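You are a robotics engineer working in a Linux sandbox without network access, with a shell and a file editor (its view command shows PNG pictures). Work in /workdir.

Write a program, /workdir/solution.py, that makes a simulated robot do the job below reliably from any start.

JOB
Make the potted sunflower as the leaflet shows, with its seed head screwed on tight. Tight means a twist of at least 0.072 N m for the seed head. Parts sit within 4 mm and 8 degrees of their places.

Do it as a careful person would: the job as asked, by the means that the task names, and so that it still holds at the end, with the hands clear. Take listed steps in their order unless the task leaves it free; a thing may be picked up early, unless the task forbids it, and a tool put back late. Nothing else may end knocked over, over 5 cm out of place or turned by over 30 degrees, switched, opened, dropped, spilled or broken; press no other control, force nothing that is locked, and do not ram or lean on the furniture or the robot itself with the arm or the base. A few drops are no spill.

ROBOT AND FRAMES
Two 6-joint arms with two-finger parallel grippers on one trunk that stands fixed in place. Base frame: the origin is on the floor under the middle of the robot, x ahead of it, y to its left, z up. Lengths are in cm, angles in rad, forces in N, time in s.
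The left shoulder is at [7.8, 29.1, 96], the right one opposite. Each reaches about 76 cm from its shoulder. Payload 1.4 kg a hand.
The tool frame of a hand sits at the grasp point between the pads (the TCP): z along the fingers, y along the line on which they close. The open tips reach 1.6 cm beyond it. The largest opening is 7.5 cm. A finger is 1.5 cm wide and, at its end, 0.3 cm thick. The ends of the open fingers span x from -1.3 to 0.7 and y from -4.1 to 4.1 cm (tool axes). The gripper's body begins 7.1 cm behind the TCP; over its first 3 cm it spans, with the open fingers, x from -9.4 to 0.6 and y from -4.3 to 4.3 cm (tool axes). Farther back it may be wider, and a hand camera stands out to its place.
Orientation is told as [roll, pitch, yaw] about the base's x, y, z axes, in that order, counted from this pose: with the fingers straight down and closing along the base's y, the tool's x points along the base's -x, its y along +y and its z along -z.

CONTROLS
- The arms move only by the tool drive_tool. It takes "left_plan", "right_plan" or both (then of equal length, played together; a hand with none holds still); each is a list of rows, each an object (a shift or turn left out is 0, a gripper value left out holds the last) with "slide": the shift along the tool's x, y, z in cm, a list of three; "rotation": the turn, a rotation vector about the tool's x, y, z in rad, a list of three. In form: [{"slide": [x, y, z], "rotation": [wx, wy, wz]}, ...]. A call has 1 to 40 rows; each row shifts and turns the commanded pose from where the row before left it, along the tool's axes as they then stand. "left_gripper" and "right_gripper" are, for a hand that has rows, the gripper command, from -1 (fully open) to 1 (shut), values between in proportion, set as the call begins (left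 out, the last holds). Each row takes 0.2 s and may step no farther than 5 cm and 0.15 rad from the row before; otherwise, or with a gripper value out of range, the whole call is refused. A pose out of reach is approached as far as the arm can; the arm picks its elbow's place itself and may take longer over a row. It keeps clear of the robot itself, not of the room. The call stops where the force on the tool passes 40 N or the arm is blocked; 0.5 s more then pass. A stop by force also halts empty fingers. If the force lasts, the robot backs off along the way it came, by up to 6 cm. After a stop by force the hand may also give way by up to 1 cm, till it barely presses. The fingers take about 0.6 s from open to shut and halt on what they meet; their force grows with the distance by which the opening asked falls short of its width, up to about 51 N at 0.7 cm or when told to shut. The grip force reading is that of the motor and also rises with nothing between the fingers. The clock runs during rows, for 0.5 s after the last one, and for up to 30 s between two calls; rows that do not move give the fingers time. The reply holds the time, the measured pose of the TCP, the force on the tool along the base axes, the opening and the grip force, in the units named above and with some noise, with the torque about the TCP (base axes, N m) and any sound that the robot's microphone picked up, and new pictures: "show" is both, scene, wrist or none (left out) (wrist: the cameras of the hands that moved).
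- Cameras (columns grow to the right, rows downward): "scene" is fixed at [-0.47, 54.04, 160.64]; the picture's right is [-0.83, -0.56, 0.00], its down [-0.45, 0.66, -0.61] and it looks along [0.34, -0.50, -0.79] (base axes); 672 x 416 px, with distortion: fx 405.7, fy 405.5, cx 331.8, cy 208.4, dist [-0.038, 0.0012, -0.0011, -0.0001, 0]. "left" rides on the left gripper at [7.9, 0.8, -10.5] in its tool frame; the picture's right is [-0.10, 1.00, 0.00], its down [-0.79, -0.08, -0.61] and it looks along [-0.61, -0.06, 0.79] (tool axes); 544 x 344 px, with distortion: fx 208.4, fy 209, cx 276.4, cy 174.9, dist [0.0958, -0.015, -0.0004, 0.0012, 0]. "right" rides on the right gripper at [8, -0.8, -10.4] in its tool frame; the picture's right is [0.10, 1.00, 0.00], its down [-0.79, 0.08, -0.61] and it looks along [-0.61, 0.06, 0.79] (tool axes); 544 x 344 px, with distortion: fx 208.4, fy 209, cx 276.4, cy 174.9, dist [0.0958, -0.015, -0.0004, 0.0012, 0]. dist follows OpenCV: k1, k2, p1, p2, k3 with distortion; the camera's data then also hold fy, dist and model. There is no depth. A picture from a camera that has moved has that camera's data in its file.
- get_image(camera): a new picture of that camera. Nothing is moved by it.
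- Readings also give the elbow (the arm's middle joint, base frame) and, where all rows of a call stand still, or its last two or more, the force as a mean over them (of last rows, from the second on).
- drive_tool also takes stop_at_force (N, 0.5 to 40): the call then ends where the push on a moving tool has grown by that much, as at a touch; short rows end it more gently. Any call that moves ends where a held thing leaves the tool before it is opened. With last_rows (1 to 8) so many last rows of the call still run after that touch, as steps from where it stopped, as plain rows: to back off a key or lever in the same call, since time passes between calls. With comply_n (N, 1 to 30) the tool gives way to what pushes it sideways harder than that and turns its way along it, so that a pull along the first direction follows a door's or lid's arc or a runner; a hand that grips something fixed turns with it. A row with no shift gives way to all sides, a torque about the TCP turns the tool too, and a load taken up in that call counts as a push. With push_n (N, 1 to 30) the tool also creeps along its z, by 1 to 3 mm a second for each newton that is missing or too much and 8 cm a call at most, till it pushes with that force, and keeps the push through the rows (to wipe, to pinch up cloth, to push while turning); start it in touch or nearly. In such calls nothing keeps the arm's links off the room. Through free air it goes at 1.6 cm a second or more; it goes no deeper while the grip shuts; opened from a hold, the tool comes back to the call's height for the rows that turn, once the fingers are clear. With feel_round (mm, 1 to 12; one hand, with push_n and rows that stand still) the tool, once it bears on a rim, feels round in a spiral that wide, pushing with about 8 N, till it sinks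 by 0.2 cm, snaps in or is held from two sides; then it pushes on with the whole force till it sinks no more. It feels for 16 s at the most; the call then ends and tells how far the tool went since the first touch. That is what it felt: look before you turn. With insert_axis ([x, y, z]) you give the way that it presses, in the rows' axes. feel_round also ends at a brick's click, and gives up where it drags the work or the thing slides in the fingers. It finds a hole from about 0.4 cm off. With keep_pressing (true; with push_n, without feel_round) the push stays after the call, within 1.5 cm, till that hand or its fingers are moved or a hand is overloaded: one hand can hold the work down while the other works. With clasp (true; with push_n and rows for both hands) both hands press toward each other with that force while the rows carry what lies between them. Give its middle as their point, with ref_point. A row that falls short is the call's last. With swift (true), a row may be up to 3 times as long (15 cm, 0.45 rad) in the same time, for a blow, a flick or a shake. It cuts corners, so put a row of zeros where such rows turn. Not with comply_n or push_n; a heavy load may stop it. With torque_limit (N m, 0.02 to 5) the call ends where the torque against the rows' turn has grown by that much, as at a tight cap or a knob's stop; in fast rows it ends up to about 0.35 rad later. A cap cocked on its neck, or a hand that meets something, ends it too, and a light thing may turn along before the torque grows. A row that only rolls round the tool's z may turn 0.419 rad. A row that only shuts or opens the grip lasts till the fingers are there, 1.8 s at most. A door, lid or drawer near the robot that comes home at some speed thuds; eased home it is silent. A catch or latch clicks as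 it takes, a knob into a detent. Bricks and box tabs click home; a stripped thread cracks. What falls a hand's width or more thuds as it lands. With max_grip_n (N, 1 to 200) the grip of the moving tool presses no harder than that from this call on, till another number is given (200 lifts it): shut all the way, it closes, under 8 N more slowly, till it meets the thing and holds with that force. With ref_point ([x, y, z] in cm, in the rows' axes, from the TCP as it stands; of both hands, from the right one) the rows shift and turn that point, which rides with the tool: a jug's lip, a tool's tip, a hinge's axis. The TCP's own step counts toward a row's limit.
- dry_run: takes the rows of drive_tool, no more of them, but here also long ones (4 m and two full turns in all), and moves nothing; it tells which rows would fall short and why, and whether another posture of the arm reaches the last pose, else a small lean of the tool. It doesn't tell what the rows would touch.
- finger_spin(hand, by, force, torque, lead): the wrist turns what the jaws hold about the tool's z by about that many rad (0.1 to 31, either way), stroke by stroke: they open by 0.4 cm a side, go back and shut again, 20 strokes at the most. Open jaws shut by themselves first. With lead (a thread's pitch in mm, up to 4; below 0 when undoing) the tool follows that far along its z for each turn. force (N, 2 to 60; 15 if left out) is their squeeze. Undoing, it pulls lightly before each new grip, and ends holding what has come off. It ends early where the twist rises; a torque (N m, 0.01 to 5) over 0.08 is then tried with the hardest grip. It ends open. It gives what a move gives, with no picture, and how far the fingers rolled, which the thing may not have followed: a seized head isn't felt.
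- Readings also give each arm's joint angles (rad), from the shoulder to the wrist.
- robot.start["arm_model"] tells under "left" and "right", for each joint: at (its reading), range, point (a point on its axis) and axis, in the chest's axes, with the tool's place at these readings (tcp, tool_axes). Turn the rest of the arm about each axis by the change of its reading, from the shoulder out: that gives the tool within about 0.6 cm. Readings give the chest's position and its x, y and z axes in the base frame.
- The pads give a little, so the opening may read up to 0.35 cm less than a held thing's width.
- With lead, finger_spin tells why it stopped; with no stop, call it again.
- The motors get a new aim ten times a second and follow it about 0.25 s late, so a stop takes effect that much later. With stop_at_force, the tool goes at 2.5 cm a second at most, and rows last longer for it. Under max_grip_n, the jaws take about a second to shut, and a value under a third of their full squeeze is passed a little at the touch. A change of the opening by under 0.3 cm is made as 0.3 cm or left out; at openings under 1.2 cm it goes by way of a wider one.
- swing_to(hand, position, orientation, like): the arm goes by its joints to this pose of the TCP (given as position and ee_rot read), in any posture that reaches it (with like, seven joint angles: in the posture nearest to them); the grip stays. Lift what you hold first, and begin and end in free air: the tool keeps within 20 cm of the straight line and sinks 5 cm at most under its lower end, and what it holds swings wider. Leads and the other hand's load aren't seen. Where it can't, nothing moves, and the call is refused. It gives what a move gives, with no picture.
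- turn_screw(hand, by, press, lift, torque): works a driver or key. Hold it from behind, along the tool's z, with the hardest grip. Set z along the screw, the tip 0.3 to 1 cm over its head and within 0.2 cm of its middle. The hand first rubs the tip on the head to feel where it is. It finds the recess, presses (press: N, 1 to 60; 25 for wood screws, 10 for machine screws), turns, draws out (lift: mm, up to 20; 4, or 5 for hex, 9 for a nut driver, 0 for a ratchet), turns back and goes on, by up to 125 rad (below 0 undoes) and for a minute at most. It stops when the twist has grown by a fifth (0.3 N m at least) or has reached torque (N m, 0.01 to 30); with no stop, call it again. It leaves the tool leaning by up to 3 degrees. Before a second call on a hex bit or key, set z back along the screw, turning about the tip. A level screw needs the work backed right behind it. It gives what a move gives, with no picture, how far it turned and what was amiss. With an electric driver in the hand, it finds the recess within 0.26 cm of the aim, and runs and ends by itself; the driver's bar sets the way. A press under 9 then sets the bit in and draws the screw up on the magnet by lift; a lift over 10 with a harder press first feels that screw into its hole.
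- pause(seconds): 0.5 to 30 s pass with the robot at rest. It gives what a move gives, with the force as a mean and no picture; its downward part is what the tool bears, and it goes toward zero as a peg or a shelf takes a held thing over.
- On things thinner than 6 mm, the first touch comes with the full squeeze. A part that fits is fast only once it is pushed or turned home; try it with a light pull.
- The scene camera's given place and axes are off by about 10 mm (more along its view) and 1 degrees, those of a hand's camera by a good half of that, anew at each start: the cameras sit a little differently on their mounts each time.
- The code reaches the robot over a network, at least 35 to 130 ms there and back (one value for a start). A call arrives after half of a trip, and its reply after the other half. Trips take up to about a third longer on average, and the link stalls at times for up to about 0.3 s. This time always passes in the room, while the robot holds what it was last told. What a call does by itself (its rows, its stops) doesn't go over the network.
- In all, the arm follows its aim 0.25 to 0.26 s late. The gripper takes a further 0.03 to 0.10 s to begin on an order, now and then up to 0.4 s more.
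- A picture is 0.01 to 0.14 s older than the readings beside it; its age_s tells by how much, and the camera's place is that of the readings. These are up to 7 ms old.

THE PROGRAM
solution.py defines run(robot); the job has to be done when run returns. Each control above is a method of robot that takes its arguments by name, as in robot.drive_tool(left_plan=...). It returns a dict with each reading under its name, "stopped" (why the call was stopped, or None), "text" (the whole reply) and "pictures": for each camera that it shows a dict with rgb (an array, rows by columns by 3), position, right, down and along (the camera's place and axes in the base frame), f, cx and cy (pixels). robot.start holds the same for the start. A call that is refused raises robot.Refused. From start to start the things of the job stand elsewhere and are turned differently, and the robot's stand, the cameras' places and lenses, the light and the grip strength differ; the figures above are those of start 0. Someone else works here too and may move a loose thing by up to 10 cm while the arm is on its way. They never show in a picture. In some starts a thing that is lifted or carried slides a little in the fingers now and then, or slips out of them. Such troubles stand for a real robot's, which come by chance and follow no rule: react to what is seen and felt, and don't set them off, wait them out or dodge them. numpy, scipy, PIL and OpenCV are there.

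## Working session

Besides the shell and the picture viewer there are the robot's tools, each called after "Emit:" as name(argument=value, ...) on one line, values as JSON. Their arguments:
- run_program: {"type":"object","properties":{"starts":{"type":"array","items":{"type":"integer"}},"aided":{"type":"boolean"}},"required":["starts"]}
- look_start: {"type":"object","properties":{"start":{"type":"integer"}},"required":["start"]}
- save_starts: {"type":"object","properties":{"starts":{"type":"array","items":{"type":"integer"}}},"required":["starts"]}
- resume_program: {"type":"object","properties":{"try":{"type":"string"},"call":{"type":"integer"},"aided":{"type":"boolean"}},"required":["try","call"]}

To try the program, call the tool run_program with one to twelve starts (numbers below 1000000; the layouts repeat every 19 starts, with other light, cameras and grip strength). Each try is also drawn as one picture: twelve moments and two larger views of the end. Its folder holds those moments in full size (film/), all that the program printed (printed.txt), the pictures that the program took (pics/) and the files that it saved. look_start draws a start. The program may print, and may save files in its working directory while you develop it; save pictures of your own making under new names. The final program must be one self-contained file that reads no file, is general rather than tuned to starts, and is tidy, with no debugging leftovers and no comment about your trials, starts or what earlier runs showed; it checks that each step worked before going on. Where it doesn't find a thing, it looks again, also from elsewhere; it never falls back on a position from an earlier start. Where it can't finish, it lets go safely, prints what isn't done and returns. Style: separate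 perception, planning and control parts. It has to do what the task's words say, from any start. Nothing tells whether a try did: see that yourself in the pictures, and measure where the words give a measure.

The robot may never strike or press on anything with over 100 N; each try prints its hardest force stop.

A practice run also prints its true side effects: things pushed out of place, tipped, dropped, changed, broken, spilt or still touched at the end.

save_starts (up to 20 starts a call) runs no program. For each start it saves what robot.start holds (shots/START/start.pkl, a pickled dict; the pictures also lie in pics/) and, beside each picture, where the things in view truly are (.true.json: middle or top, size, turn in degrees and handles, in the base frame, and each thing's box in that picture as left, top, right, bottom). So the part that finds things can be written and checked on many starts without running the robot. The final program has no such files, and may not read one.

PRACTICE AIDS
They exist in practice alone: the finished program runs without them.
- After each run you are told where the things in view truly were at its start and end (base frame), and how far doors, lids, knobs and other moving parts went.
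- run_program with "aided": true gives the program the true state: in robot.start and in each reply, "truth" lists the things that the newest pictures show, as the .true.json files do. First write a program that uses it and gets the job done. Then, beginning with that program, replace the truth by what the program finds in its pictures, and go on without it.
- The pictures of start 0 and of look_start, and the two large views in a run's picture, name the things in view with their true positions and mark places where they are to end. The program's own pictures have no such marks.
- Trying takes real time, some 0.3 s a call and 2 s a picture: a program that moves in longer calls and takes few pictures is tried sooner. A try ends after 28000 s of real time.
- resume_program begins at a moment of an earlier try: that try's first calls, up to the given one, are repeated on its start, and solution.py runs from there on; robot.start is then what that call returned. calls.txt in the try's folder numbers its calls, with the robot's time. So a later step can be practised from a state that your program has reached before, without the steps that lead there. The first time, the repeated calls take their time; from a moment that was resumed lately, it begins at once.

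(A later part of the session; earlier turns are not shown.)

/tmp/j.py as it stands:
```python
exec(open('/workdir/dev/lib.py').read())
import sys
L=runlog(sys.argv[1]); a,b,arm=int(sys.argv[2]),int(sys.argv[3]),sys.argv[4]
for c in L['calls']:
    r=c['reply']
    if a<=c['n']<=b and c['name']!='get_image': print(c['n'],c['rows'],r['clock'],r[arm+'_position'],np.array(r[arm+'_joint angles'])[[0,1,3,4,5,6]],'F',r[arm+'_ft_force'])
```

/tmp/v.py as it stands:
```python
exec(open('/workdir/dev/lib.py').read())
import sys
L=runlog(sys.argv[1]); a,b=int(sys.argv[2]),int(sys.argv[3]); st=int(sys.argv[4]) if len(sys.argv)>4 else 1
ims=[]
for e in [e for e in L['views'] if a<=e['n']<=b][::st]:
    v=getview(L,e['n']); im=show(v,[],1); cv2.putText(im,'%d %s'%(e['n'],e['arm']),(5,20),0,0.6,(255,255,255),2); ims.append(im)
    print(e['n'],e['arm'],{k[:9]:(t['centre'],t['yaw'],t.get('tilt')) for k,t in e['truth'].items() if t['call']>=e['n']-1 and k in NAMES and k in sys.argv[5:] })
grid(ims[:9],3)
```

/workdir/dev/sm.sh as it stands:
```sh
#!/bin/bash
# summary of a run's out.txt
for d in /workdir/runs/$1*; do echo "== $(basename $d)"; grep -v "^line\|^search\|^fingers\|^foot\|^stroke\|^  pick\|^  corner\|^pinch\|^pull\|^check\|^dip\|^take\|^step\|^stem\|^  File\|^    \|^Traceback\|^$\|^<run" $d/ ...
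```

Emit:
run_program(starts=[108,109,110,111,112,113,114,115,116,117,118,120], aided=true)

```text
start 108: the program ran to its end; ended at 781 s after 481 calls; force stops 0; side effects: none; picture: runs/042_start108/film.png
truly, at the start (base frame, cm): plaster-filled flower pot middle [54.0, 11.6, 79.4], turned 51.0 degrees; sunflower stem middle [51.4, -20.6, 85.6], turned -90.0 degrees; leaf pair middle [40.4, -24.7, 76.9], turned -171.0 degrees; calyx middle [33.8, 25.6, 76.1], turned 148.0 degrees; large petal ring middle [36.7, 50.3, 76.6], turned 122.0 degrees; small petal ring middle [52.2, -10.7, 76.6], turned -35.0 degrees; seed head middle [35.5, 37.6, 76.7], turned -160.0 degrees; stem board middle [46.9, -11.6, 76.7], turned -90.0 degrees; petal board middle [42.3, 39.0, 75.7], turned -81.0 degrees; tan rubber band middle [70.1, -40.1, 75.1]; white stamen bunch middle [74.9, -37.7, 75.7], turned -90.0 degrees; green stem wire middle [73.9, -43.1, 75.1], turned -90.0 degrees; glue gun cord middle [48.7, -53.6, 55.7]; large lilac petal middle [81.2, -40.7, 76.6], turned -91.0 degrees; small lilac petal middle [79.5, -31.2, 76.3], turned -90.0 degrees; green pipe cleaner middle [82.6, -28.2, 75.3]
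truly, at the end (base frame, cm): plaster-filled flower pot middle [38.9, 8.5, 79.4], turned 53.0 degrees; sunflower stem middle [38.9, 8.4, 90.4], turned -39.0 degrees; leaf pair middle [38.8, 8.4, 90.2], turned -134.0 degrees; calyx middle [38.8, 8.4, 95.7], turned 152.0 degrees; large petal ring middle [38.9, 8.5, 97.1], turned 46.0 degrees; small petal ring middle [38.9, 8.5, 98.6], turned -8.0 degrees; seed head middle [38.9, 8.4, 100.2], turned 122.0 degrees; petal board middle [42.4, 39.0, 75.7], turned -81.0 degrees; stem board middle [46.9, -11.6, 76.7], turned -90.0 degrees; glue gun plug middle [30.8, -45.0, 60.0], turned -90.0 degrees
END ['step 8 done: call 481 clock [781.3] cpu 0'] ['tight 10 [0.07 0.23] 0.03 -0.0048115991769854816']

start 109: the program ran to its end; ended at 772 s after 480 calls; force stops 0; side effects: none; picture: runs/042_start109/film.png
truly, at the start (base frame, cm): plaster-filled flower pot middle [53.8, 1.4, 79.4], turned 87.0 degrees; sunflower stem middle [51.8, -33.0, 85.6], turned -114.0 degrees; leaf pair middle [46.7, -16.1, 76.9], turned 61.0 degrees; calyx middle [54.8, 16.8, 76.4], turned 55.0 degrees; large petal ring middle [43.0, 38.5, 76.6], turned -118.0 degrees; small petal ring middle [57.2, -22.1, 76.6], turned -39.0 degrees; seed head middle [39.8, 19.8, 76.7], turned -142.0 degrees; petal board middle [48.8, 28.5, 75.7], turned -96.0 degrees; stem board middle [51.4, -23.0, 76.7], turned -114.0 degrees; glue gun plug middle [35.8, -55.0, 60.0], turned -90.0 degrees
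truly, at the end (base frame, cm): plaster-filled flower pot middle [45.7, 0.8, 79.4], turned 91.0 degrees; sunflower stem middle [45.7, 0.8, 90.4], turned -90.0 degrees; leaf pair middle [45.7, 0.8, 90.2], turned 76.0 degrees; calyx middle [45.7, 0.8, 95.7], turned -171.0 degrees; large petal ring middle [45.6, 0.8, 97.1], turned 1.0 degrees; small petal ring middle [45.6, 0.8, 98.6], turned -73.0 degrees; seed head middle [45.7, 0.8, 100.2], turned 169.0 degrees; petal board middle [48.8, 28.5, 75.7], turned -96.0 degrees; stem board middle [51.4, -23.0, 76.7], turned -114.0 degrees
END ['step 8 done: call 480 clock [771.8] cpu 0'] ['tight 12 [0.2] 0.035 -0.05585231726915296']

start 110: the program ran to its end; ended at 841 s after 499 calls; force stops 0; side effects: none; picture: runs/042_start110/film.png
truly, at the start (base frame, cm): plaster-filled flower pot middle [51.1, -3.2, 79.4], turned -54.0 degrees; sunflower stem middle [40.3, -41.4, 85.6], turned -95.0 degrees; leaf pair middle [29.1, -42.5, 76.9], turned 164.0 degrees; calyx middle [45.3, 11.9, 76.4], turned -112.0 degrees; large petal ring middle [35.4, 34.4, 76.5], turned 147.0 degrees; small petal ring middle [45.0, -29.0, 76.6], turned 100.0 degrees; seed head middle [34.5, 8.2, 76.7], turned -46.0 degrees; petal board middle [37.3, 20.2, 75.7], turned -89.0 degrees; stem board middle [36.7, -32.1, 76.7], turned -95.0 degrees; glue gun plug middle [25.8, -60.0, 60.0], turned -90.0 degrees
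truly, at the end (base frame, cm): plaster-filled flower pot middle [34.8, -6.1, 79.4], turned -65.0 degrees; sunflower stem middle [34.8, -6.1, 90.4], turned -68.0 degrees; leaf pair middle [34.8, -6.1, 90.2], turned -110.0 degrees; calyx middle [34.8, -6.1, 95.7], turned -119.0 degrees; large petal ring middle [34.9, -6.1, 97.1], turned 59.0 degrees; small petal ring middle [34.9, -6.1, 98.6], turned 138.0 degrees; seed head middle [34.8, -6.1, 100.2], turned -80.0 degrees; stem board middle [36.7, -32.1, 76.7], turned -95.0 degrees; petal board middle [37.3, 20.2, 75.7], turned -89.0 degrees; green floral tape roll middle [56.0, 34.5, 75.6], turned -90.0 degrees; spare glue stick middle [52.5, 47.0, 75.3], turned -86.0 degrees; pliers middle [59.8, 44.8, 75.8], turned -80.0 degrees
Mishap: the small petal ring is not where it was.
END ['step 8 done: call 499 clock [840.5] cpu 0'] ['tight 10 [0.12 0.12 0.3 ] 0.04 0.024889407356742055']

start 111: the program ran to its end; ended at 738 s after 462 calls; force stops 0; side effects: none; picture: runs/042_start111/film.png
truly, at the start (base frame, cm): plaster-filled flower pot middle [44.3, -3.9, 79.4], turned -163.0 degrees; sunflower stem middle [46.7, -36.8, 85.6], turned -84.0 degrees; leaf pair middle [38.9, -37.6, 76.9], turned 111.0 degrees; calyx middle [34.0, 11.6, 76.4], turned -174.0 degrees; large petal ring middle [34.7, 33.5, 76.6], turned -91.0 degrees; small petal ring middle [37.7, -21.4, 76.6], turned -177.0 degrees; seed head middle [27.5, 23.3, 76.7], turned 103.0 degrees; petal board middle [36.7, 19.7, 75.7], turned -85.0 degrees; stem board middle [41.3, -28.3, 76.7], turned -84.0 degrees; sunflower leaflet middle [68.1, -4.4, 87.0], turned -84.0 degrees; green floral tape roll middle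 [56.0, 34.5, 75.6], turned -90.0 degrees
truly, at the end (base frame, cm): plaster-filled flower pot middle [36.5, -4.8, 79.4], turned -166.0 degrees; sunflower stem middle [36.5, -4.8, 90.4], turned -79.0 degrees; leaf pair middle [36.5, -4.8, 90.2], turned 155.0 degrees; calyx middle [36.5, -4.8, 95.7], turned 158.0 degrees; large petal ring middle [36.5, -4.8, 97.1], turned -165.0 degrees; small petal ring middle [36.5, -4.8, 98.6], turned -169.0 degrees; seed head middle [36.5, -4.8, 100.2], turned 96.0 degrees; stem board middle [41.3, -28.3, 76.7], turned -84.0 degrees; petal board middle [36.8, 19.7, 75.7], turned -85.0 degrees; spare glue stick middle [52.5, 47.0, 75.3], turned -86.0 degrees
END ['step 8 done: call 462 clock [738.4] cpu 0'] ['tight 10 [0.08 0.21] 0.04 0.02826447528979159']

start 112: the program ran to its end; ended at 859 s after 536 calls; force stops 0; side effects: none; picture: runs/042_start112/film.png
truly, at the start (base frame, cm): plaster-filled flower pot middle [61.9, 6.1, 79.4], turned 27.0 degrees; sunflower stem middle [52.6, -31.6, 85.6], turned -86.0 degrees; leaf pair middle [39.9, -31.3, 76.9], turned -102.0 degrees; calyx middle [37.8, 32.7, 76.2], turned 50.0 degrees; large petal ring middle [51.7, 38.1, 76.7], turned -164.0 degrees; small petal ring middle [53.3, -20.3, 76.6], turned 89.0 degrees; seed head middle [55.1, 22.7, 76.7], turned -17.0 degrees; petal board middle [47.7, 29.6, 75.7], turned -93.0 degrees; stem board middle [47.5, -23.0, 76.7], turned -86.0 degrees; glue gun plug middle [35.8, -50.0, 60.0], turned -90.0 degrees
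truly, at the end (base frame, cm): plaster-filled flower pot middle [42.0, 0.0, 79.4], turned 21.0 degrees; sunflower stem middle [42.1, 0.1, 90.4], turned -69.0 degrees; leaf pair middle [42.0, 0.0, 90.2], turned -102.0 degrees; calyx middle [42.1, 0.0, 95.7], turned -56.0 degrees; large petal ring middle [42.1, 0.0, 97.1], turned 77.0 degrees; small petal ring middle [42.0, 0.1, 98.6], turned 172.0 degrees; seed head middle [42.1, 0.1, 100.2], turned -93.0 degrees; petal board middle [47.7, 29.6, 75.7], turned -93.0 degrees; stem board middle [47.5, -22.9, 76.7], turned -86.0 degrees
Mishap: the small petal ring is not where it was.
END ['step 8 done: call 536 clock [858.8] cpu 0'] ['tight 10 [0.04 0.03 0.18 0.26] 0.04 0.03511488730739032']

start 113: the program ran to its end; ended at 1007 s after 589 calls; force stops 0; side effects: none; picture: runs/042_start113/film.png
truly, at the start (base frame, cm): plaster-filled flower pot middle [49.2, 1.8, 79.4], turned 170.0 degrees; sunflower stem middle [43.7, -33.1, 85.6], turned -82.0 degrees; leaf pair middle [32.4, -36.6, 76.9], turned -48.0 degrees; calyx middle [31.3, 10.5, 76.0], turned 29.0 degrees; large petal ring middle [35.1, 40.0, 76.4], turned 107.0 degrees; small petal ring middle [47.5, -15.3, 76.3], turned -68.0 degrees; seed head middle [31.6, 22.6, 76.7], turned 24.0 degrees; petal board middle [37.3, 25.4, 75.7], turned -91.0 degrees; stem board middle [38.0, -24.9, 76.7], turned -82.0 degrees; green floral tape roll middle [56.0, 39.5, 75.6], turned -90.0 degrees; glue gun plug middle [25.8, -55.0, 60.0], turned -90.0 degrees; spare glue stick middle [52.5, 52.0, 75.3], turned -86.0 degrees
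truly, at the end (base frame, cm): plaster-filled flower pot middle [40.8, -0.2, 79.4], turned 168.0 degrees; sunflower stem middle [40.8, -0.2, 90.4], turned -14.0 degrees; leaf pair middle [40.8, -0.1, 90.2], turned 50.0 degrees; calyx middle [40.9, -0.2, 95.7], turned -31.0 degrees; large petal ring middle [40.9, -0.2, 97.1], turned -31.0 degrees; small petal ring middle [40.8, -0.2, 98.6], turned 0.0 degrees; seed head middle [40.8, -0.2, 100.2], turned -108.0 degrees; stem board middle [38.0, -24.9, 76.7], turned -82.0 degrees; petal board middle [37.4, 25.5, 75.7], turned -91.0 degrees; green floral tape roll middle [56.0, 39.5, 75.6], turned -90.0 degrees; spare glue stick middle [52.5, 52.0, 75.3], turned -86.0 degrees
  ! 93 stopped in row 8 (right hand): the held thing left the tool; the commanded pose is now the measured one []
  ~ 93 heard: thud
Mishap: a part slipped out of the right hand.
  ! 129 stopped in row 7 (right hand): the held thing left the tool; the commanded pose is now the measured one []
Mishap: a part slipped out of the right hand.
Mishap: the fingers could not be brought round the seed head.
END ['step 8 done: call 589 clock [1006.9] cpu 0'] ['tight 10 [0.01 0.02 0.11 0.24] 0.03 -0.004790657519759378']

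start 114: the program ran to its end; ended at 775 s after 461 calls; force stops 0; side effects: none; picture: runs/042_start114/film.png
truly, at the start (base frame, cm): plaster-filled flower pot middle [53.8, 5.6, 79.4], turned 78.0 degrees; sunflower stem middle [49.2, -27.7, 85.6], turned -81.0 degrees; leaf pair middle [41.5, -31.4, 76.9], turned -75.0 degrees; calyx middle [46.3, 27.9, 76.4], turned -73.0 degrees; large petal ring middle [33.9, 37.6, 76.6], turned 8.0 degrees; small petal ring middle [42.6, -14.9, 76.6], turned 26.0 degrees; seed head middle [33.6, 19.8, 76.7], turned 76.0 degrees; petal board middle [40.9, 30.8, 75.7], turned -92.0 degrees; stem board middle [43.3, -19.5, 76.7], turned -81.0 degrees; glue gun plug middle [30.8, -50.0, 60.0], turned -90.0 degrees
truly, at the end (base frame, cm): plaster-filled flower pot middle [39.8, 1.6, 79.4], turned 78.0 degrees; sunflower stem middle [39.8, 1.5, 90.4], turned -14.0 degrees; leaf pair middle [39.9, 1.6, 90.2], turned -28.0 degrees; large petal ring middle [39.8, 1.5, 97.1], turned 8.0 degrees; small petal ring middle [39.8, 1.6, 98.6], turned -160.0 degrees; seed head middle [39.8, 1.5, 100.2], turned -11.0 degrees; petal board middle [40.9, 30.8, 75.7], turned -92.0 degrees; stem board middle [43.3, -19.5, 76.7], turned -81.0 degrees; green floral tape roll middle [61.0, 44.5, 75.6], turned -90.0 degrees
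END ['step 8 done: call 461 clock [774.6] cpu 0'] ['tight 11 [0.22] 0.03 0.09974613050822612']

start 115: the program ran to its end; ended at 814 s after 498 calls; force stops 0; side effects: none; picture: runs/042_start115/film.png
truly, at the start (base frame, cm): plaster-filled flower pot middle [55.5, 7.5, 79.4], turned 14.0 degrees; sunflower stem middle [54.0, -25.0, 85.6], turned -87.0 degrees; leaf pair middle [39.2, -27.3, 76.7], turned -59.0 degrees; calyx middle [37.2, 34.0, 76.2], turned 30.0 degrees; large petal ring middle [50.3, 32.1, 76.7], turned 103.0 degrees; small petal ring middle [53.9, -18.3, 76.6], turned 0.0 degrees; seed head middle [37.2, 18.7, 76.6], turned -43.0 degrees; petal board middle [47.3, 30.4, 75.7], turned -90.0 degrees; glue gun plug middle [35.8, -50.0, 60.0], turned -90.0 degrees; stem board middle [49.1, -16.3, 76.7], turned -87.0 degrees
truly, at the end (base frame, cm): plaster-filled flower pot middle [42.8, 3.7, 79.4], turned 14.0 degrees; sunflower stem middle [42.8, 3.7, 90.4], turned -80.0 degrees; leaf pair middle [42.7, 3.7, 90.2], turned 40.0 degrees; calyx middle [42.8, 3.6, 95.7], turned -22.0 degrees; large petal ring middle [42.8, 3.6, 97.1], turned 96.0 degrees; small petal ring middle [42.8, 3.7, 98.6], turned -166.0 degrees; seed head middle [42.8, 3.7, 100.2], turned -66.0 degrees; petal board middle [47.3, 30.4, 75.7], turned -90.0 degrees; stem board middle [49.0, -16.3, 76.7], turned -87.0 degrees
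END ['step 8 done: call 498 clock [814.2] cpu 0'] ['tight 10 [0.03 0.08 0.22] 0.03 0.005987450663884175']

start 116: the program ran to its end; ended at 797 s after 512 calls; force stops 0; side effects: none; picture: runs/042_start116/film.png
truly, at the start (base frame, cm): plaster-filled flower pot middle [42.7, -10.3, 79.4], turned -105.0 degrees; sunflower stem middle [37.7, -43.9, 85.6], turned -102.0 degrees; leaf pair middle [27.6, -27.8, 76.9], turned 61.0 degrees; calyx middle [37.1, 10.6, 76.4], turned -87.0 degrees; large petal ring middle [34.5, 30.5, 76.6], turned -123.0 degrees; small petal ring middle [42.2, -36.3, 76.6], turned 1.0 degrees; seed head middle [27.9, 3.7, 76.4], turned -139.0 degrees; petal board middle [32.2, 18.9, 75.7], turned -87.0 degrees; stem board middle [35.1, -34.2, 76.7], turned -102.0 degrees; sunflower leaflet middle [63.3, -9.9, 87.0], turned -86.0 degrees; green floral tape roll middle [51.0, 29.5, 75.6], turned -90.0 degrees
truly, at the end (base frame, cm): plaster-filled flower pot middle [34.9, -6.3, 79.4], turned -106.0 degrees; sunflower stem middle [34.9, -6.3, 90.4], turned -110.0 degrees; leaf pair middle [34.9, -6.2, 90.2], turned 19.0 degrees; calyx middle [34.9, -6.3, 95.7], turned -71.0 degrees; large petal ring middle [34.9, -6.3, 97.1], turned 172.0 degrees; small petal ring middle [34.8, -6.3, 98.6], turned 69.0 degrees; seed head middle [34.9, -6.2, 100.2], turned -148.0 degrees; stem board middle [35.1, -34.2, 76.7], turned -102.0 degrees; petal board middle [32.2, 18.9, 75.7], turned -87.0 degrees; spare glue stick middle [47.5, 42.0, 75.3], turned -86.0 degrees; green floral tape roll middle [51.0, 29.5, 75.6], turned -90.0 degrees; pliers middle [54.8, 39.8, 75.8], turned -80.0 degrees
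END ['step 8 done: call 512 clock [796.8] cpu 0'] ['tight 10 [0.11 0.21] 0.03 -0.015637833059340522']

start 117: the program ran to its end; ended at 759 s after 447 calls; force stops 0; side effects: none; picture: runs/042_start117/film.png
truly, at the start (base frame, cm): plaster-filled flower pot middle [50.0, -3.7, 79.4], turned 121.0 degrees; sunflower stem middle [48.1, -41.5, 85.6], turned -100.0 degrees; leaf pair middle [38.6, -22.7, 76.9], turned -123.0 degrees; calyx middle [48.7, 16.0, 76.4], turned -82.0 degrees; large petal ring middle [35.3, 31.3, 76.6], turned -159.0 degrees; small petal ring middle [52.9, -28.2, 76.6], turned 168.0 degrees; seed head middle [35.2, 17.4, 76.7], turned 108.0 degrees; stem board middle [45.3, -31.8, 76.7], turned -100.0 degrees; petal board middle [43.1, 23.8, 75.7], turned -82.0 degrees; spare glue stick middle [57.5, 47.0, 75.3], turned -86.0 degrees; glue gun plug middle [30.8, -60.0, 60.0], turned -90.0 degrees
truly, at the end (base frame, cm): plaster-filled flower pot middle [41.0, -0.8, 79.4], turned 121.0 degrees; sunflower stem middle [41.0, -0.8, 90.4], turned -61.0 degrees; leaf pair middle [41.0, -0.8, 90.2], turned -105.0 degrees; calyx middle [41.0, -0.8, 95.7], turned 48.0 degrees; large petal ring middle [41.0, -0.8, 97.1], turned -47.0 degrees; small petal ring middle [40.9, -0.8, 98.6], turned 104.0 degrees; seed head middle [41.0, -0.8, 100.2], turned 52.0 degrees; petal board middle [43.2, 23.8, 75.7], turned -82.0 degrees; stem board middle [45.3, -31.8, 76.7], turned -100.0 degrees; spare glue stick middle [57.5, 47.0, 75.3], turned -86.0 degrees; green floral tape roll middle [61.0, 34.5, 75.6], turned -90.0 degrees
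END ['step 8 done: call 447 clock [759.4] cpu 0'] ['tight 10 [0.06 0.07 0.26] 0.03 0.019276884504069614']

start 118: the program ran to its end; ended at 810 s after 491 calls; force stops 0; side effects: none; picture: runs/042_start118/film.png
truly, at the start (base frame, cm): plaster-filled flower pot middle [38.2, 4.3, 79.4], turned -103.0 degrees; sunflower stem middle [40.5, -28.5, 85.6], turned -88.0 degrees; leaf pair middle [22.4, -10.5, 76.1], turned 99.0 degrees; calyx middle [40.0, 18.4, 76.4], turned -16.0 degrees; large petal ring middle [37.0, 42.7, 76.6], turned 92.0 degrees; small petal ring middle [36.3, -19.3, 76.6], turned 11.0 degrees; seed head middle [23.9, 36.0, 76.5], turned 95.0 degrees; stem board middle [35.7, -19.6, 76.7], turned -88.0 degrees; tan rubber band middle [60.1, -45.1, 75.1]; white stamen bunch middle [64.9, -42.7, 75.7], turned -90.0 degrees; green pipe cleaner middle [72.6, -33.2, 75.3]; green stem wire middle [63.9, -48.1, 75.1], turned -90.0 degrees; small lilac petal middle [69.5, -36.2, 76.3], turned -90.0 degrees; petal board middle [34.6, 31.0, 75.7], turned -89.0 degrees; large lilac petal middle [71.2, -45.7, 76.6], turned -91.0 degrees; lilac offcut middle [75.8, -31.5, 75.5], turned -90.0 degrees
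truly, at the end (base frame, cm): plaster-filled flower pot middle [38.1, 4.5, 79.4], turned -108.0 degrees; sunflower stem middle [38.1, 4.5, 90.4], turned -110.0 degrees; leaf pair middle [38.1, 4.5, 90.2], turned 48.0 degrees; large petal ring middle [38.2, 4.5, 97.1], turned 101.0 degrees; small petal ring middle [38.2, 4.5, 98.6], turned 174.0 degrees; seed head middle [38.1, 4.5, 100.2], turned 6.0 degrees; petal board middle [34.6, 31.0, 75.7], turned -89.0 degrees; stem board middle [35.7, -19.6, 76.7], turned -88.0 degrees; green floral tape roll middle [51.0, 44.5, 75.6], turned -90.0 degrees; spare glue stick middle [47.5, 57.0, 75.3], turned -86.0 degrees; pliers middle [54.8, 54.8, 75.8], turned -80.0 degrees; tan rubber band middle [60.1, -45.1, 75.1]
truly, parts that move: desk lamp switch slides from 0 (shut) to 2 (open) mm: -0 at the start, -0 to -0 on the way, -0 at the end
END ['step 8 done: call 491 clock [809.8] cpu 0'] ['tight 10 [0.04 0.18 0.25] 0.04 -0.02364182928212344']

start 120: the program ran to its end; ended at 875 s after 559 calls; force stops 0; side effects: none; picture: runs/042_start120/film.png
truly, at the start (base frame, cm): plaster-filled flower pot middle [47.5, 1.5, 79.4], turned -90.0 degrees; sunflower stem middle [49.2, -29.8, 85.6], turned -81.0 degrees; leaf pair middle [38.4, -34.3, 76.9], turned 58.0 degrees; calyx middle [41.9, 17.8, 76.4], turned 16.0 degrees; large petal ring middle [36.8, 39.6, 76.7], turned 144.0 degrees; small petal ring middle [43.1, -10.6, 76.6], turned 174.0 degrees; seed head middle [32.4, 2.9, 75.9], turned -114.0 degrees; petal board middle [39.7, 30.9, 75.7], turned -90.0 degrees; stem board middle [43.3, -21.6, 76.7], turned -81.0 degrees; glue gun plug middle [25.8, -55.0, 60.0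], turned -90.0 degrees; green floral tape roll middle [56.0, 39.5, 75.6], turned -90.0 degrees
truly, at the end (base frame, cm): plaster-filled flower pot middle [41.4, 0.8, 79.4], turned -93.0 degrees; sunflower stem middle [41.4, 0.8, 90.4], turned -95.0 degrees; leaf pair middle [41.4, 0.8, 90.2], turned 87.0 degrees; calyx middle [41.4, 0.8, 95.7], turned 97.0 degrees; large petal ring middle [41.4, 0.8, 97.1], turned 167.0 degrees; small petal ring middle [41.4, 0.8, 98.6], turned -26.0 degrees; seed head middle [41.4, 0.8, 100.2], turned -130.0 degrees; petal board middle [39.7, 30.9, 75.7], turned -90.0 degrees; stem board middle [43.3, -21.6, 76.7], turned -81.0 degrees; green floral tape roll middle [56.0, 39.5, 75.6], turned -90.0 degrees; spare glue stick middle [52.5, 52.0, 75.3], turned -86.0 degrees
END ['step 8 done: call 559 clock [874.5] cpu 0'] ['tight 10 [0.04 0.12 0.24] 0.04 0.028143186450723334']
```

```bash
cd /workdir/dev; ./sm.sh 042 | grep -v "^END\|^tight\|lifted"; grep -h lifted ../runs/042*/out.txt | tr '\n' ' '; echo; grep -n -B32 -A22 "could not be brought" ../runs/042_start113/out.txt | cut -c1-140
```

```text
== 042_start108
dips 7 lines 51 23 96 157 204 251 302 351 481 481 
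== 042_start109
dips 7 lines 43 22 80 131 185 217 263 321 480 480 
== 042_start110
Mishap: the small petal ring is not where it was.
dips 7 lines 47 22 77 125 176 224 308 371 499 499 
== 042_start111
dips 7 lines 50 22 92 152 195 243 289 335 462 462 
== 042_start112
Mishap: the small petal ring is not where it was.
dips 7 lines 57 22 80 143 209 254 337 403 536 536 
== 042_start113
  ! 93 stopped in row 8 (right hand): the held thing left the tool; the commanded pose is now the measured one []
  ~ 93 heard: thud
Mishap: a part slipped out of the right hand.
  ! 129 stopped in row 7 (right hand): the held thing left the tool; the commanded pose is now the measured one []
Mishap: a part slipped out of the right hand.
Mishap: the fingers could not be brought round the seed head.
dips 7 lines 63 22 82 194 248 300 348 448 589 589 
== 042_start114
dips 7 lines 44 22 73 123 173 207 254 321 461 461 
== 042_start115
dips 7 lines 50 22 80 152 212 275 316 367 498 498 
== 042_start116
  wide 484 0.37 0.8
dips 7 lines 54 22 94 141 202 281 340 382 512 512 
== 042_start117
  wide 398 0.52 0.76
dips 7 lines 45 22 76 133 168 207 263 313 447 447 
== 042_start118
aside leaf pair right -inf 2.404070491297929 [29.1  -9.92 75.8 ] [-0. -0.  1.]
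aside seed head left -inf 1.985611300076346 [34.38 38.94 75.8 ] [-0. -0.  1.]
dips 7 lines 49 23 65 129 182 228 288 346 491 491 
== 042_start120
dips 7 lines 55 22 64 125 191 281 360 406 559 559 
  lifted [-0.36  0.25 -1.42] [ 0.01 -0.04 -0.01]   lifted [-0.02  0.02 -1.71] [-0.02 -0.01  0.03]   lifted [ 0.2   0.08 -1.17] [-0.02 -0.02 -0.  ]   lifted [-0.53  0.01 -1.68] [-0.01 -0.03  0.03]   lifted [-0.3  -0.14 -1.45] [ 0.01 -0.03  0.02]   lifted [ 0.08  0.23 -1.49] [-0.   -0.04 -0.03]   lifted [-0.49 -0.03 -1.47] [ 0.   -0.03 -0.02]   lifted [-0.3  -0.49 -1.38] [ 0.01 -0.03  0.  ]   lifted [-0.09  0.07 -1.37] [-0.01 -0.04  0.03]   lifted [-0.23 -0.3  -1.45] [ 0.   -0.01  0.02]   lifted [-0.1  -0.09 -1.33] [ 0.01 -0.02  0.02]   lifted [-0.02 -0.12 -1.53] [ 0.01 -0.04  0.02] 
99-dip 19.6 [-0.09  0.12 18.96] [-0.8  1.  -1.4]
100-check large petal ring 0.03 0.007
101-step 4 done: call 300 clock [528.6] cpu 5
102-take small petal ring right 6.3 0.5
103-line 303 [1.41 0.85] 4.29 [0.   0.01 0.01]
104-line 305 [-0.09  0.18] 1.48 [ 0. -0. -0.]
105-line 307 [-0.08  0.18] 0.8 [ 0.01 -0.02 -0.01]
106-line 309 [-0.04  0.03] 0.8 [ 0.   -0.02 -0.01]
107-  pick 4 [-0.04 -0.1   0.18] [-2.5 -0.5  3. ]
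108-  corner [0.12 0.03 1.  ] 2.51
109-line 318 [-0.61  0.01] 2.18 [-0.01 -0.    0.  ]
110-line 321 [-0.03  0.12] 0.7 [ 0.01 -0.02  0.  ]
111-line 326 [ 0.07 -0.01] 0.76 [ 0.   -0.02  0.  ]
112-line 335 [-0.04  0.04] 0.98 [ 0.   -0.02  0.  ]
113-dip 19.6 [ 0.03  0.02 18.92] [-0.9 -1.1  0.1]
114-check small petal ring 0.01 0.01
115-step 5 done: call 348 clock [601.5] cpu 5
116-take seed head left 5.3 0.5
117-line side 351 [0.89 0.09 4.18]
118-line side 353 [-0.29  0.4   1.06]
119-line bears 355 [-0.46  0.52  0.37] [-6.   2.2 20.7]
120-line side 357 [-0.43  0.49  1.09]
121-line side 359 [-0.21  0.16  1.22]
122-line bears 361 [-0.51  0.45  0.07] [-5.5  2.3 17.2]
123-line side 363 [-0.53  0.35  0.92]
124-line side 365 [-0.21  0.03  1.19]
125-line bears 367 [-0.5   0.43 -0.01] [-4.1  0.9 12.4]
126-line side 369 [-0.41  0.43  0.95]
127-line side 371 [-0.11  0.19  1.24]
128-line bears 373 [-0.5   0.64 -0.06] [-6.   3.  17.9]
129-line side 375 [-0.5   0.59  0.86]
130-line side 377 [-0.19  0.2   1.23]
131:Mishap: the fingers could not be brought round the seed head.
132-search pot [40.7 -0.4 74.8] 0.01 0.8
133-search seed head [31.6 22.7 75.1] 0.15 0.98
134-search seed head [57.9 56.3 75. ] 0.28 0.36
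135-take seed head left 4.8 0.6
136-line side 402 [ 0.29 -0.88  4.08]
137-line side 404 [ 0.13 -0.03  1.25]
138-  pick 2 [0.45 0.07 0.2 ] [-3.   0.   8.3]
139-  corner [ 0.17 -0.03  0.45] 3.91
140-line 413 [ 0.44 -0.02] 1.8 [-0.02 -0.    0.  ]
141-line 416 [ 0.47 -0.02] 0.63 [-0.03 -0.01  0.  ]
142-line 426 [0.02 0.06] 0.77 [-0.04  0.01  0.  ]
143-line 436 [0.05 0.02] 0.74 [-0.05  0.01  0.  ]
144-dip 19.6 [ 0.02 -0.12 18.97] [-0.8  1.1  0.2]
145-check seed head 0.23 0.091
146-step 6 done: call 448 clock [763.4] cpu 9
147-stroke 0 2 [-0.03 -0.07 -0.17] [0.02 0.03 0.03 0.04] 3.95 0.34
148-stroke 1 3 [-0.18 -0.12 -0.13] [0.04 0.04 0.03 0.06] 3.93 0.24
149-stroke 2 0 [0.03 0.04 0.1 ] [0.02 0.   0.04 0.02] 3.86 0.26
150-stroke 3 0 [0.05 0.01 0.13] [0.01 0.05 0.04 0.03] 3.95 0.19
151-stroke 4 0 [-0.1  -0.02 -0.  ] [0.01 0.06 0.03 0.02] 3.95 0.23
152-stroke 5 0 [ 0.01  0.11 -0.08] [0.03 0.02 0.05 0.02] 3.91 0.15
153-stroke 6 0 [ 0.06 -0.19 -0.04] [ 0.01 -0.01  0.04  0.04] 3.86 0.11
```

```bash
cd /workdir/dev; python3 /tmp/j.py 042_start113 349 364 left; python3 /tmp/v.py 042_start113 351 361 1 "seed head"; python3 /tmp/j.py 042_start113 400 410 left
```

```text
349 4 604.1 [26.96, 32.7, 102.44] [-0.12  -0.356  1.934  1.227  1.587  0.026] F [-0.3, -0.7, -1.0]
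350 19 608.5 [32.16, 23.34, 81.16] [ 0.147  0.08   2.485  0.251  1.244 -0.66 ] F [1.0, 0.0, 0.4]
352 7 610.7 [31.12, 22.74, 78.02] [ 0.15   0.182  2.552  0.099  1.204 -0.668] F [1.1, -0.1, 1.0]
354 4 612.3 [31.05, 22.8, 77.31] [ 0.141  0.213  2.557  0.068  1.197 -0.654] F [-6.0, 2.2, 20.7]
356 5 614.1 [31.17, 22.78, 78.37] [ 0.141  0.176  2.538  0.129  1.197 -0.653] F [-1.1, 0.7, -0.9]
358 4 615.6 [31.47, 22.68, 78.44] [ 0.141  0.166  2.555  0.091  1.194 -0.653] F [0.1, -0.6, -0.5]
360 5 617.5 [31.05, 22.7, 77.29] [ 0.143  0.209  2.566  0.054  1.194 -0.651] F [-5.5, 2.3, 17.2]
362 5 619.2 [31.14, 22.66, 78.29] [ 0.141  0.178  2.543  0.117  1.189 -0.649] F [0.0, -1.2, -0.6]
364 4 620.8 [31.45, 22.54, 78.53] [ 0.152  0.157  2.56   0.086  1.203 -0.649] F [0.9, 0.4, -0.7]
351 left {'seed head': ([31.6, 22.7, 76.7], 24.0, 0)}
353 left {'seed head': ([31.6, 22.7, 76.7], 24.0, 0)}
355 left {'seed head': ([31.6, 22.7, 76.7], 24.0, 0)}
357 left {'seed head': ([31.6, 22.7, 76.7], 24.0, 0)}
359 left {'seed head': ([31.6, 22.7, 76.7], 24.0, 0)}
361 left {'seed head': ([31.6, 22.7, 76.7], 24.0, 0)}
400 4 689.6 [27.04, 32.7, 102.22] [-0.117 -0.354  1.943  1.218  1.59   0.028] F [0.4, 0.5, 0.2]
401 16 693.5 [31.94, 23.6, 81.2] [0.417 0.195 2.342 0.543 2.096 1.318] F [0.8, 0.1, 0.3]
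403 7 695.7 [31.56, 22.94, 78.35] [0.452 0.269 2.407 0.396 2.108 1.356] F [-0.3, 0.5, 0.6]
405 4 697.2 [31.35, 23.1, 77.27] [0.475 0.311 2.426 0.346 2.147 1.36 ] F [-3.0, 0.0, 8.3]
407 4 699.6 [31.76, 22.98, 77.22] [0.475 0.316 2.426 0.326 2.154 1.363] F [-2.7, -0.1, 9.4]
409 12 702.7 [31.86, 22.88, 82.06] [0.476 0.162 2.353 0.559 2.154 1.368] F [0.0, 0.6, -0.4]
410 36 710.8 [40.67, 0.34, 103.25] [ 0.693  0.403  1.176  1.018  1.511 -0.068] F [-0.7, 2.7, -1.8]
```

View /workdir/v/a.png

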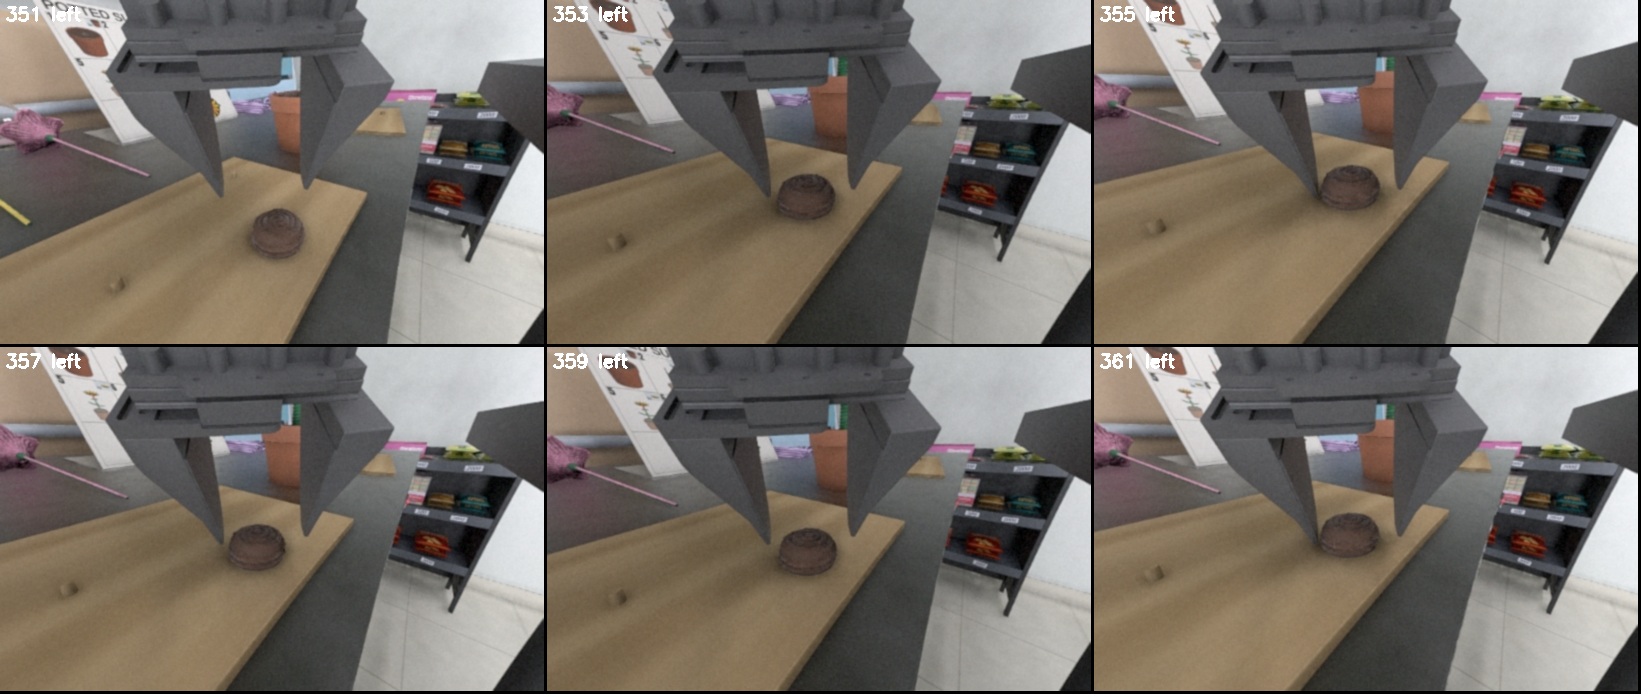

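```bash
cd /workdir/dev; mkdir -p bak7; cp p*.py build.py shim.py bak7/; wc -l p*.py; cat build.py
```

```text
   181 p0_head.py
    37 p2_shapes.py
   195 p3_vision.py
   275 p4_scene.py
   276 p5_control.py
   504 p6_plan.py
   274 p7_hands.py
   374 p8_job.py
  2116 total
"""build.py [final] [stop=N] [resume=RUN:STEP[:FIRST]] [extra=file]"""
import sys,glob,pickle,base64,zlib,os
d=os.path.dirname(os.path.abspath(__file__))
o=dict(a.split('=') if '=' in a else (a,1) for a in sys.argv[1:])
s='\n\n'.join(open(f).read().rstrip('\n')+'\n' for f in sorted(glob.glob(d+'/p[0-9]_*.py')))
if 'final' in o:
    s=''.join(l for l in s.splitlines(True) if not l.rstrip().endswith('# dbg'))
    print('long lines',[i+1 for i,l in enumerate(s.splitlines()) if len(l)>120])
else:
    s+=open(d+'/shim.py').read()+'_STOP=%s\n'%o.get('stop',99); r=None
    if 'resume' in o:
        run,step,*first=o['resume'].split(':'); run=sorted(glob.glob(d+'/../runs/'+run+'*'),key=len)[0]
        n,data=pickle.load(open(run+'/log.pkl','rb'))['ckpt'][int(step) if step!='end' else step]
        r=(int(first[0] if first else step),n,base64.b64encode(zlib.compress(data)).decode()); print('resume try',os.path.basename(run),'call',n)
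    s+='_RESUME=%r\n'%(r,)
    if 'extra' in o: s+=open(d+'/'+o['extra']).read()
compile(s,'solution.py','exec'); open(d+'/../solution.py','w').write(s); print(s.count('\n'),'lines')
```

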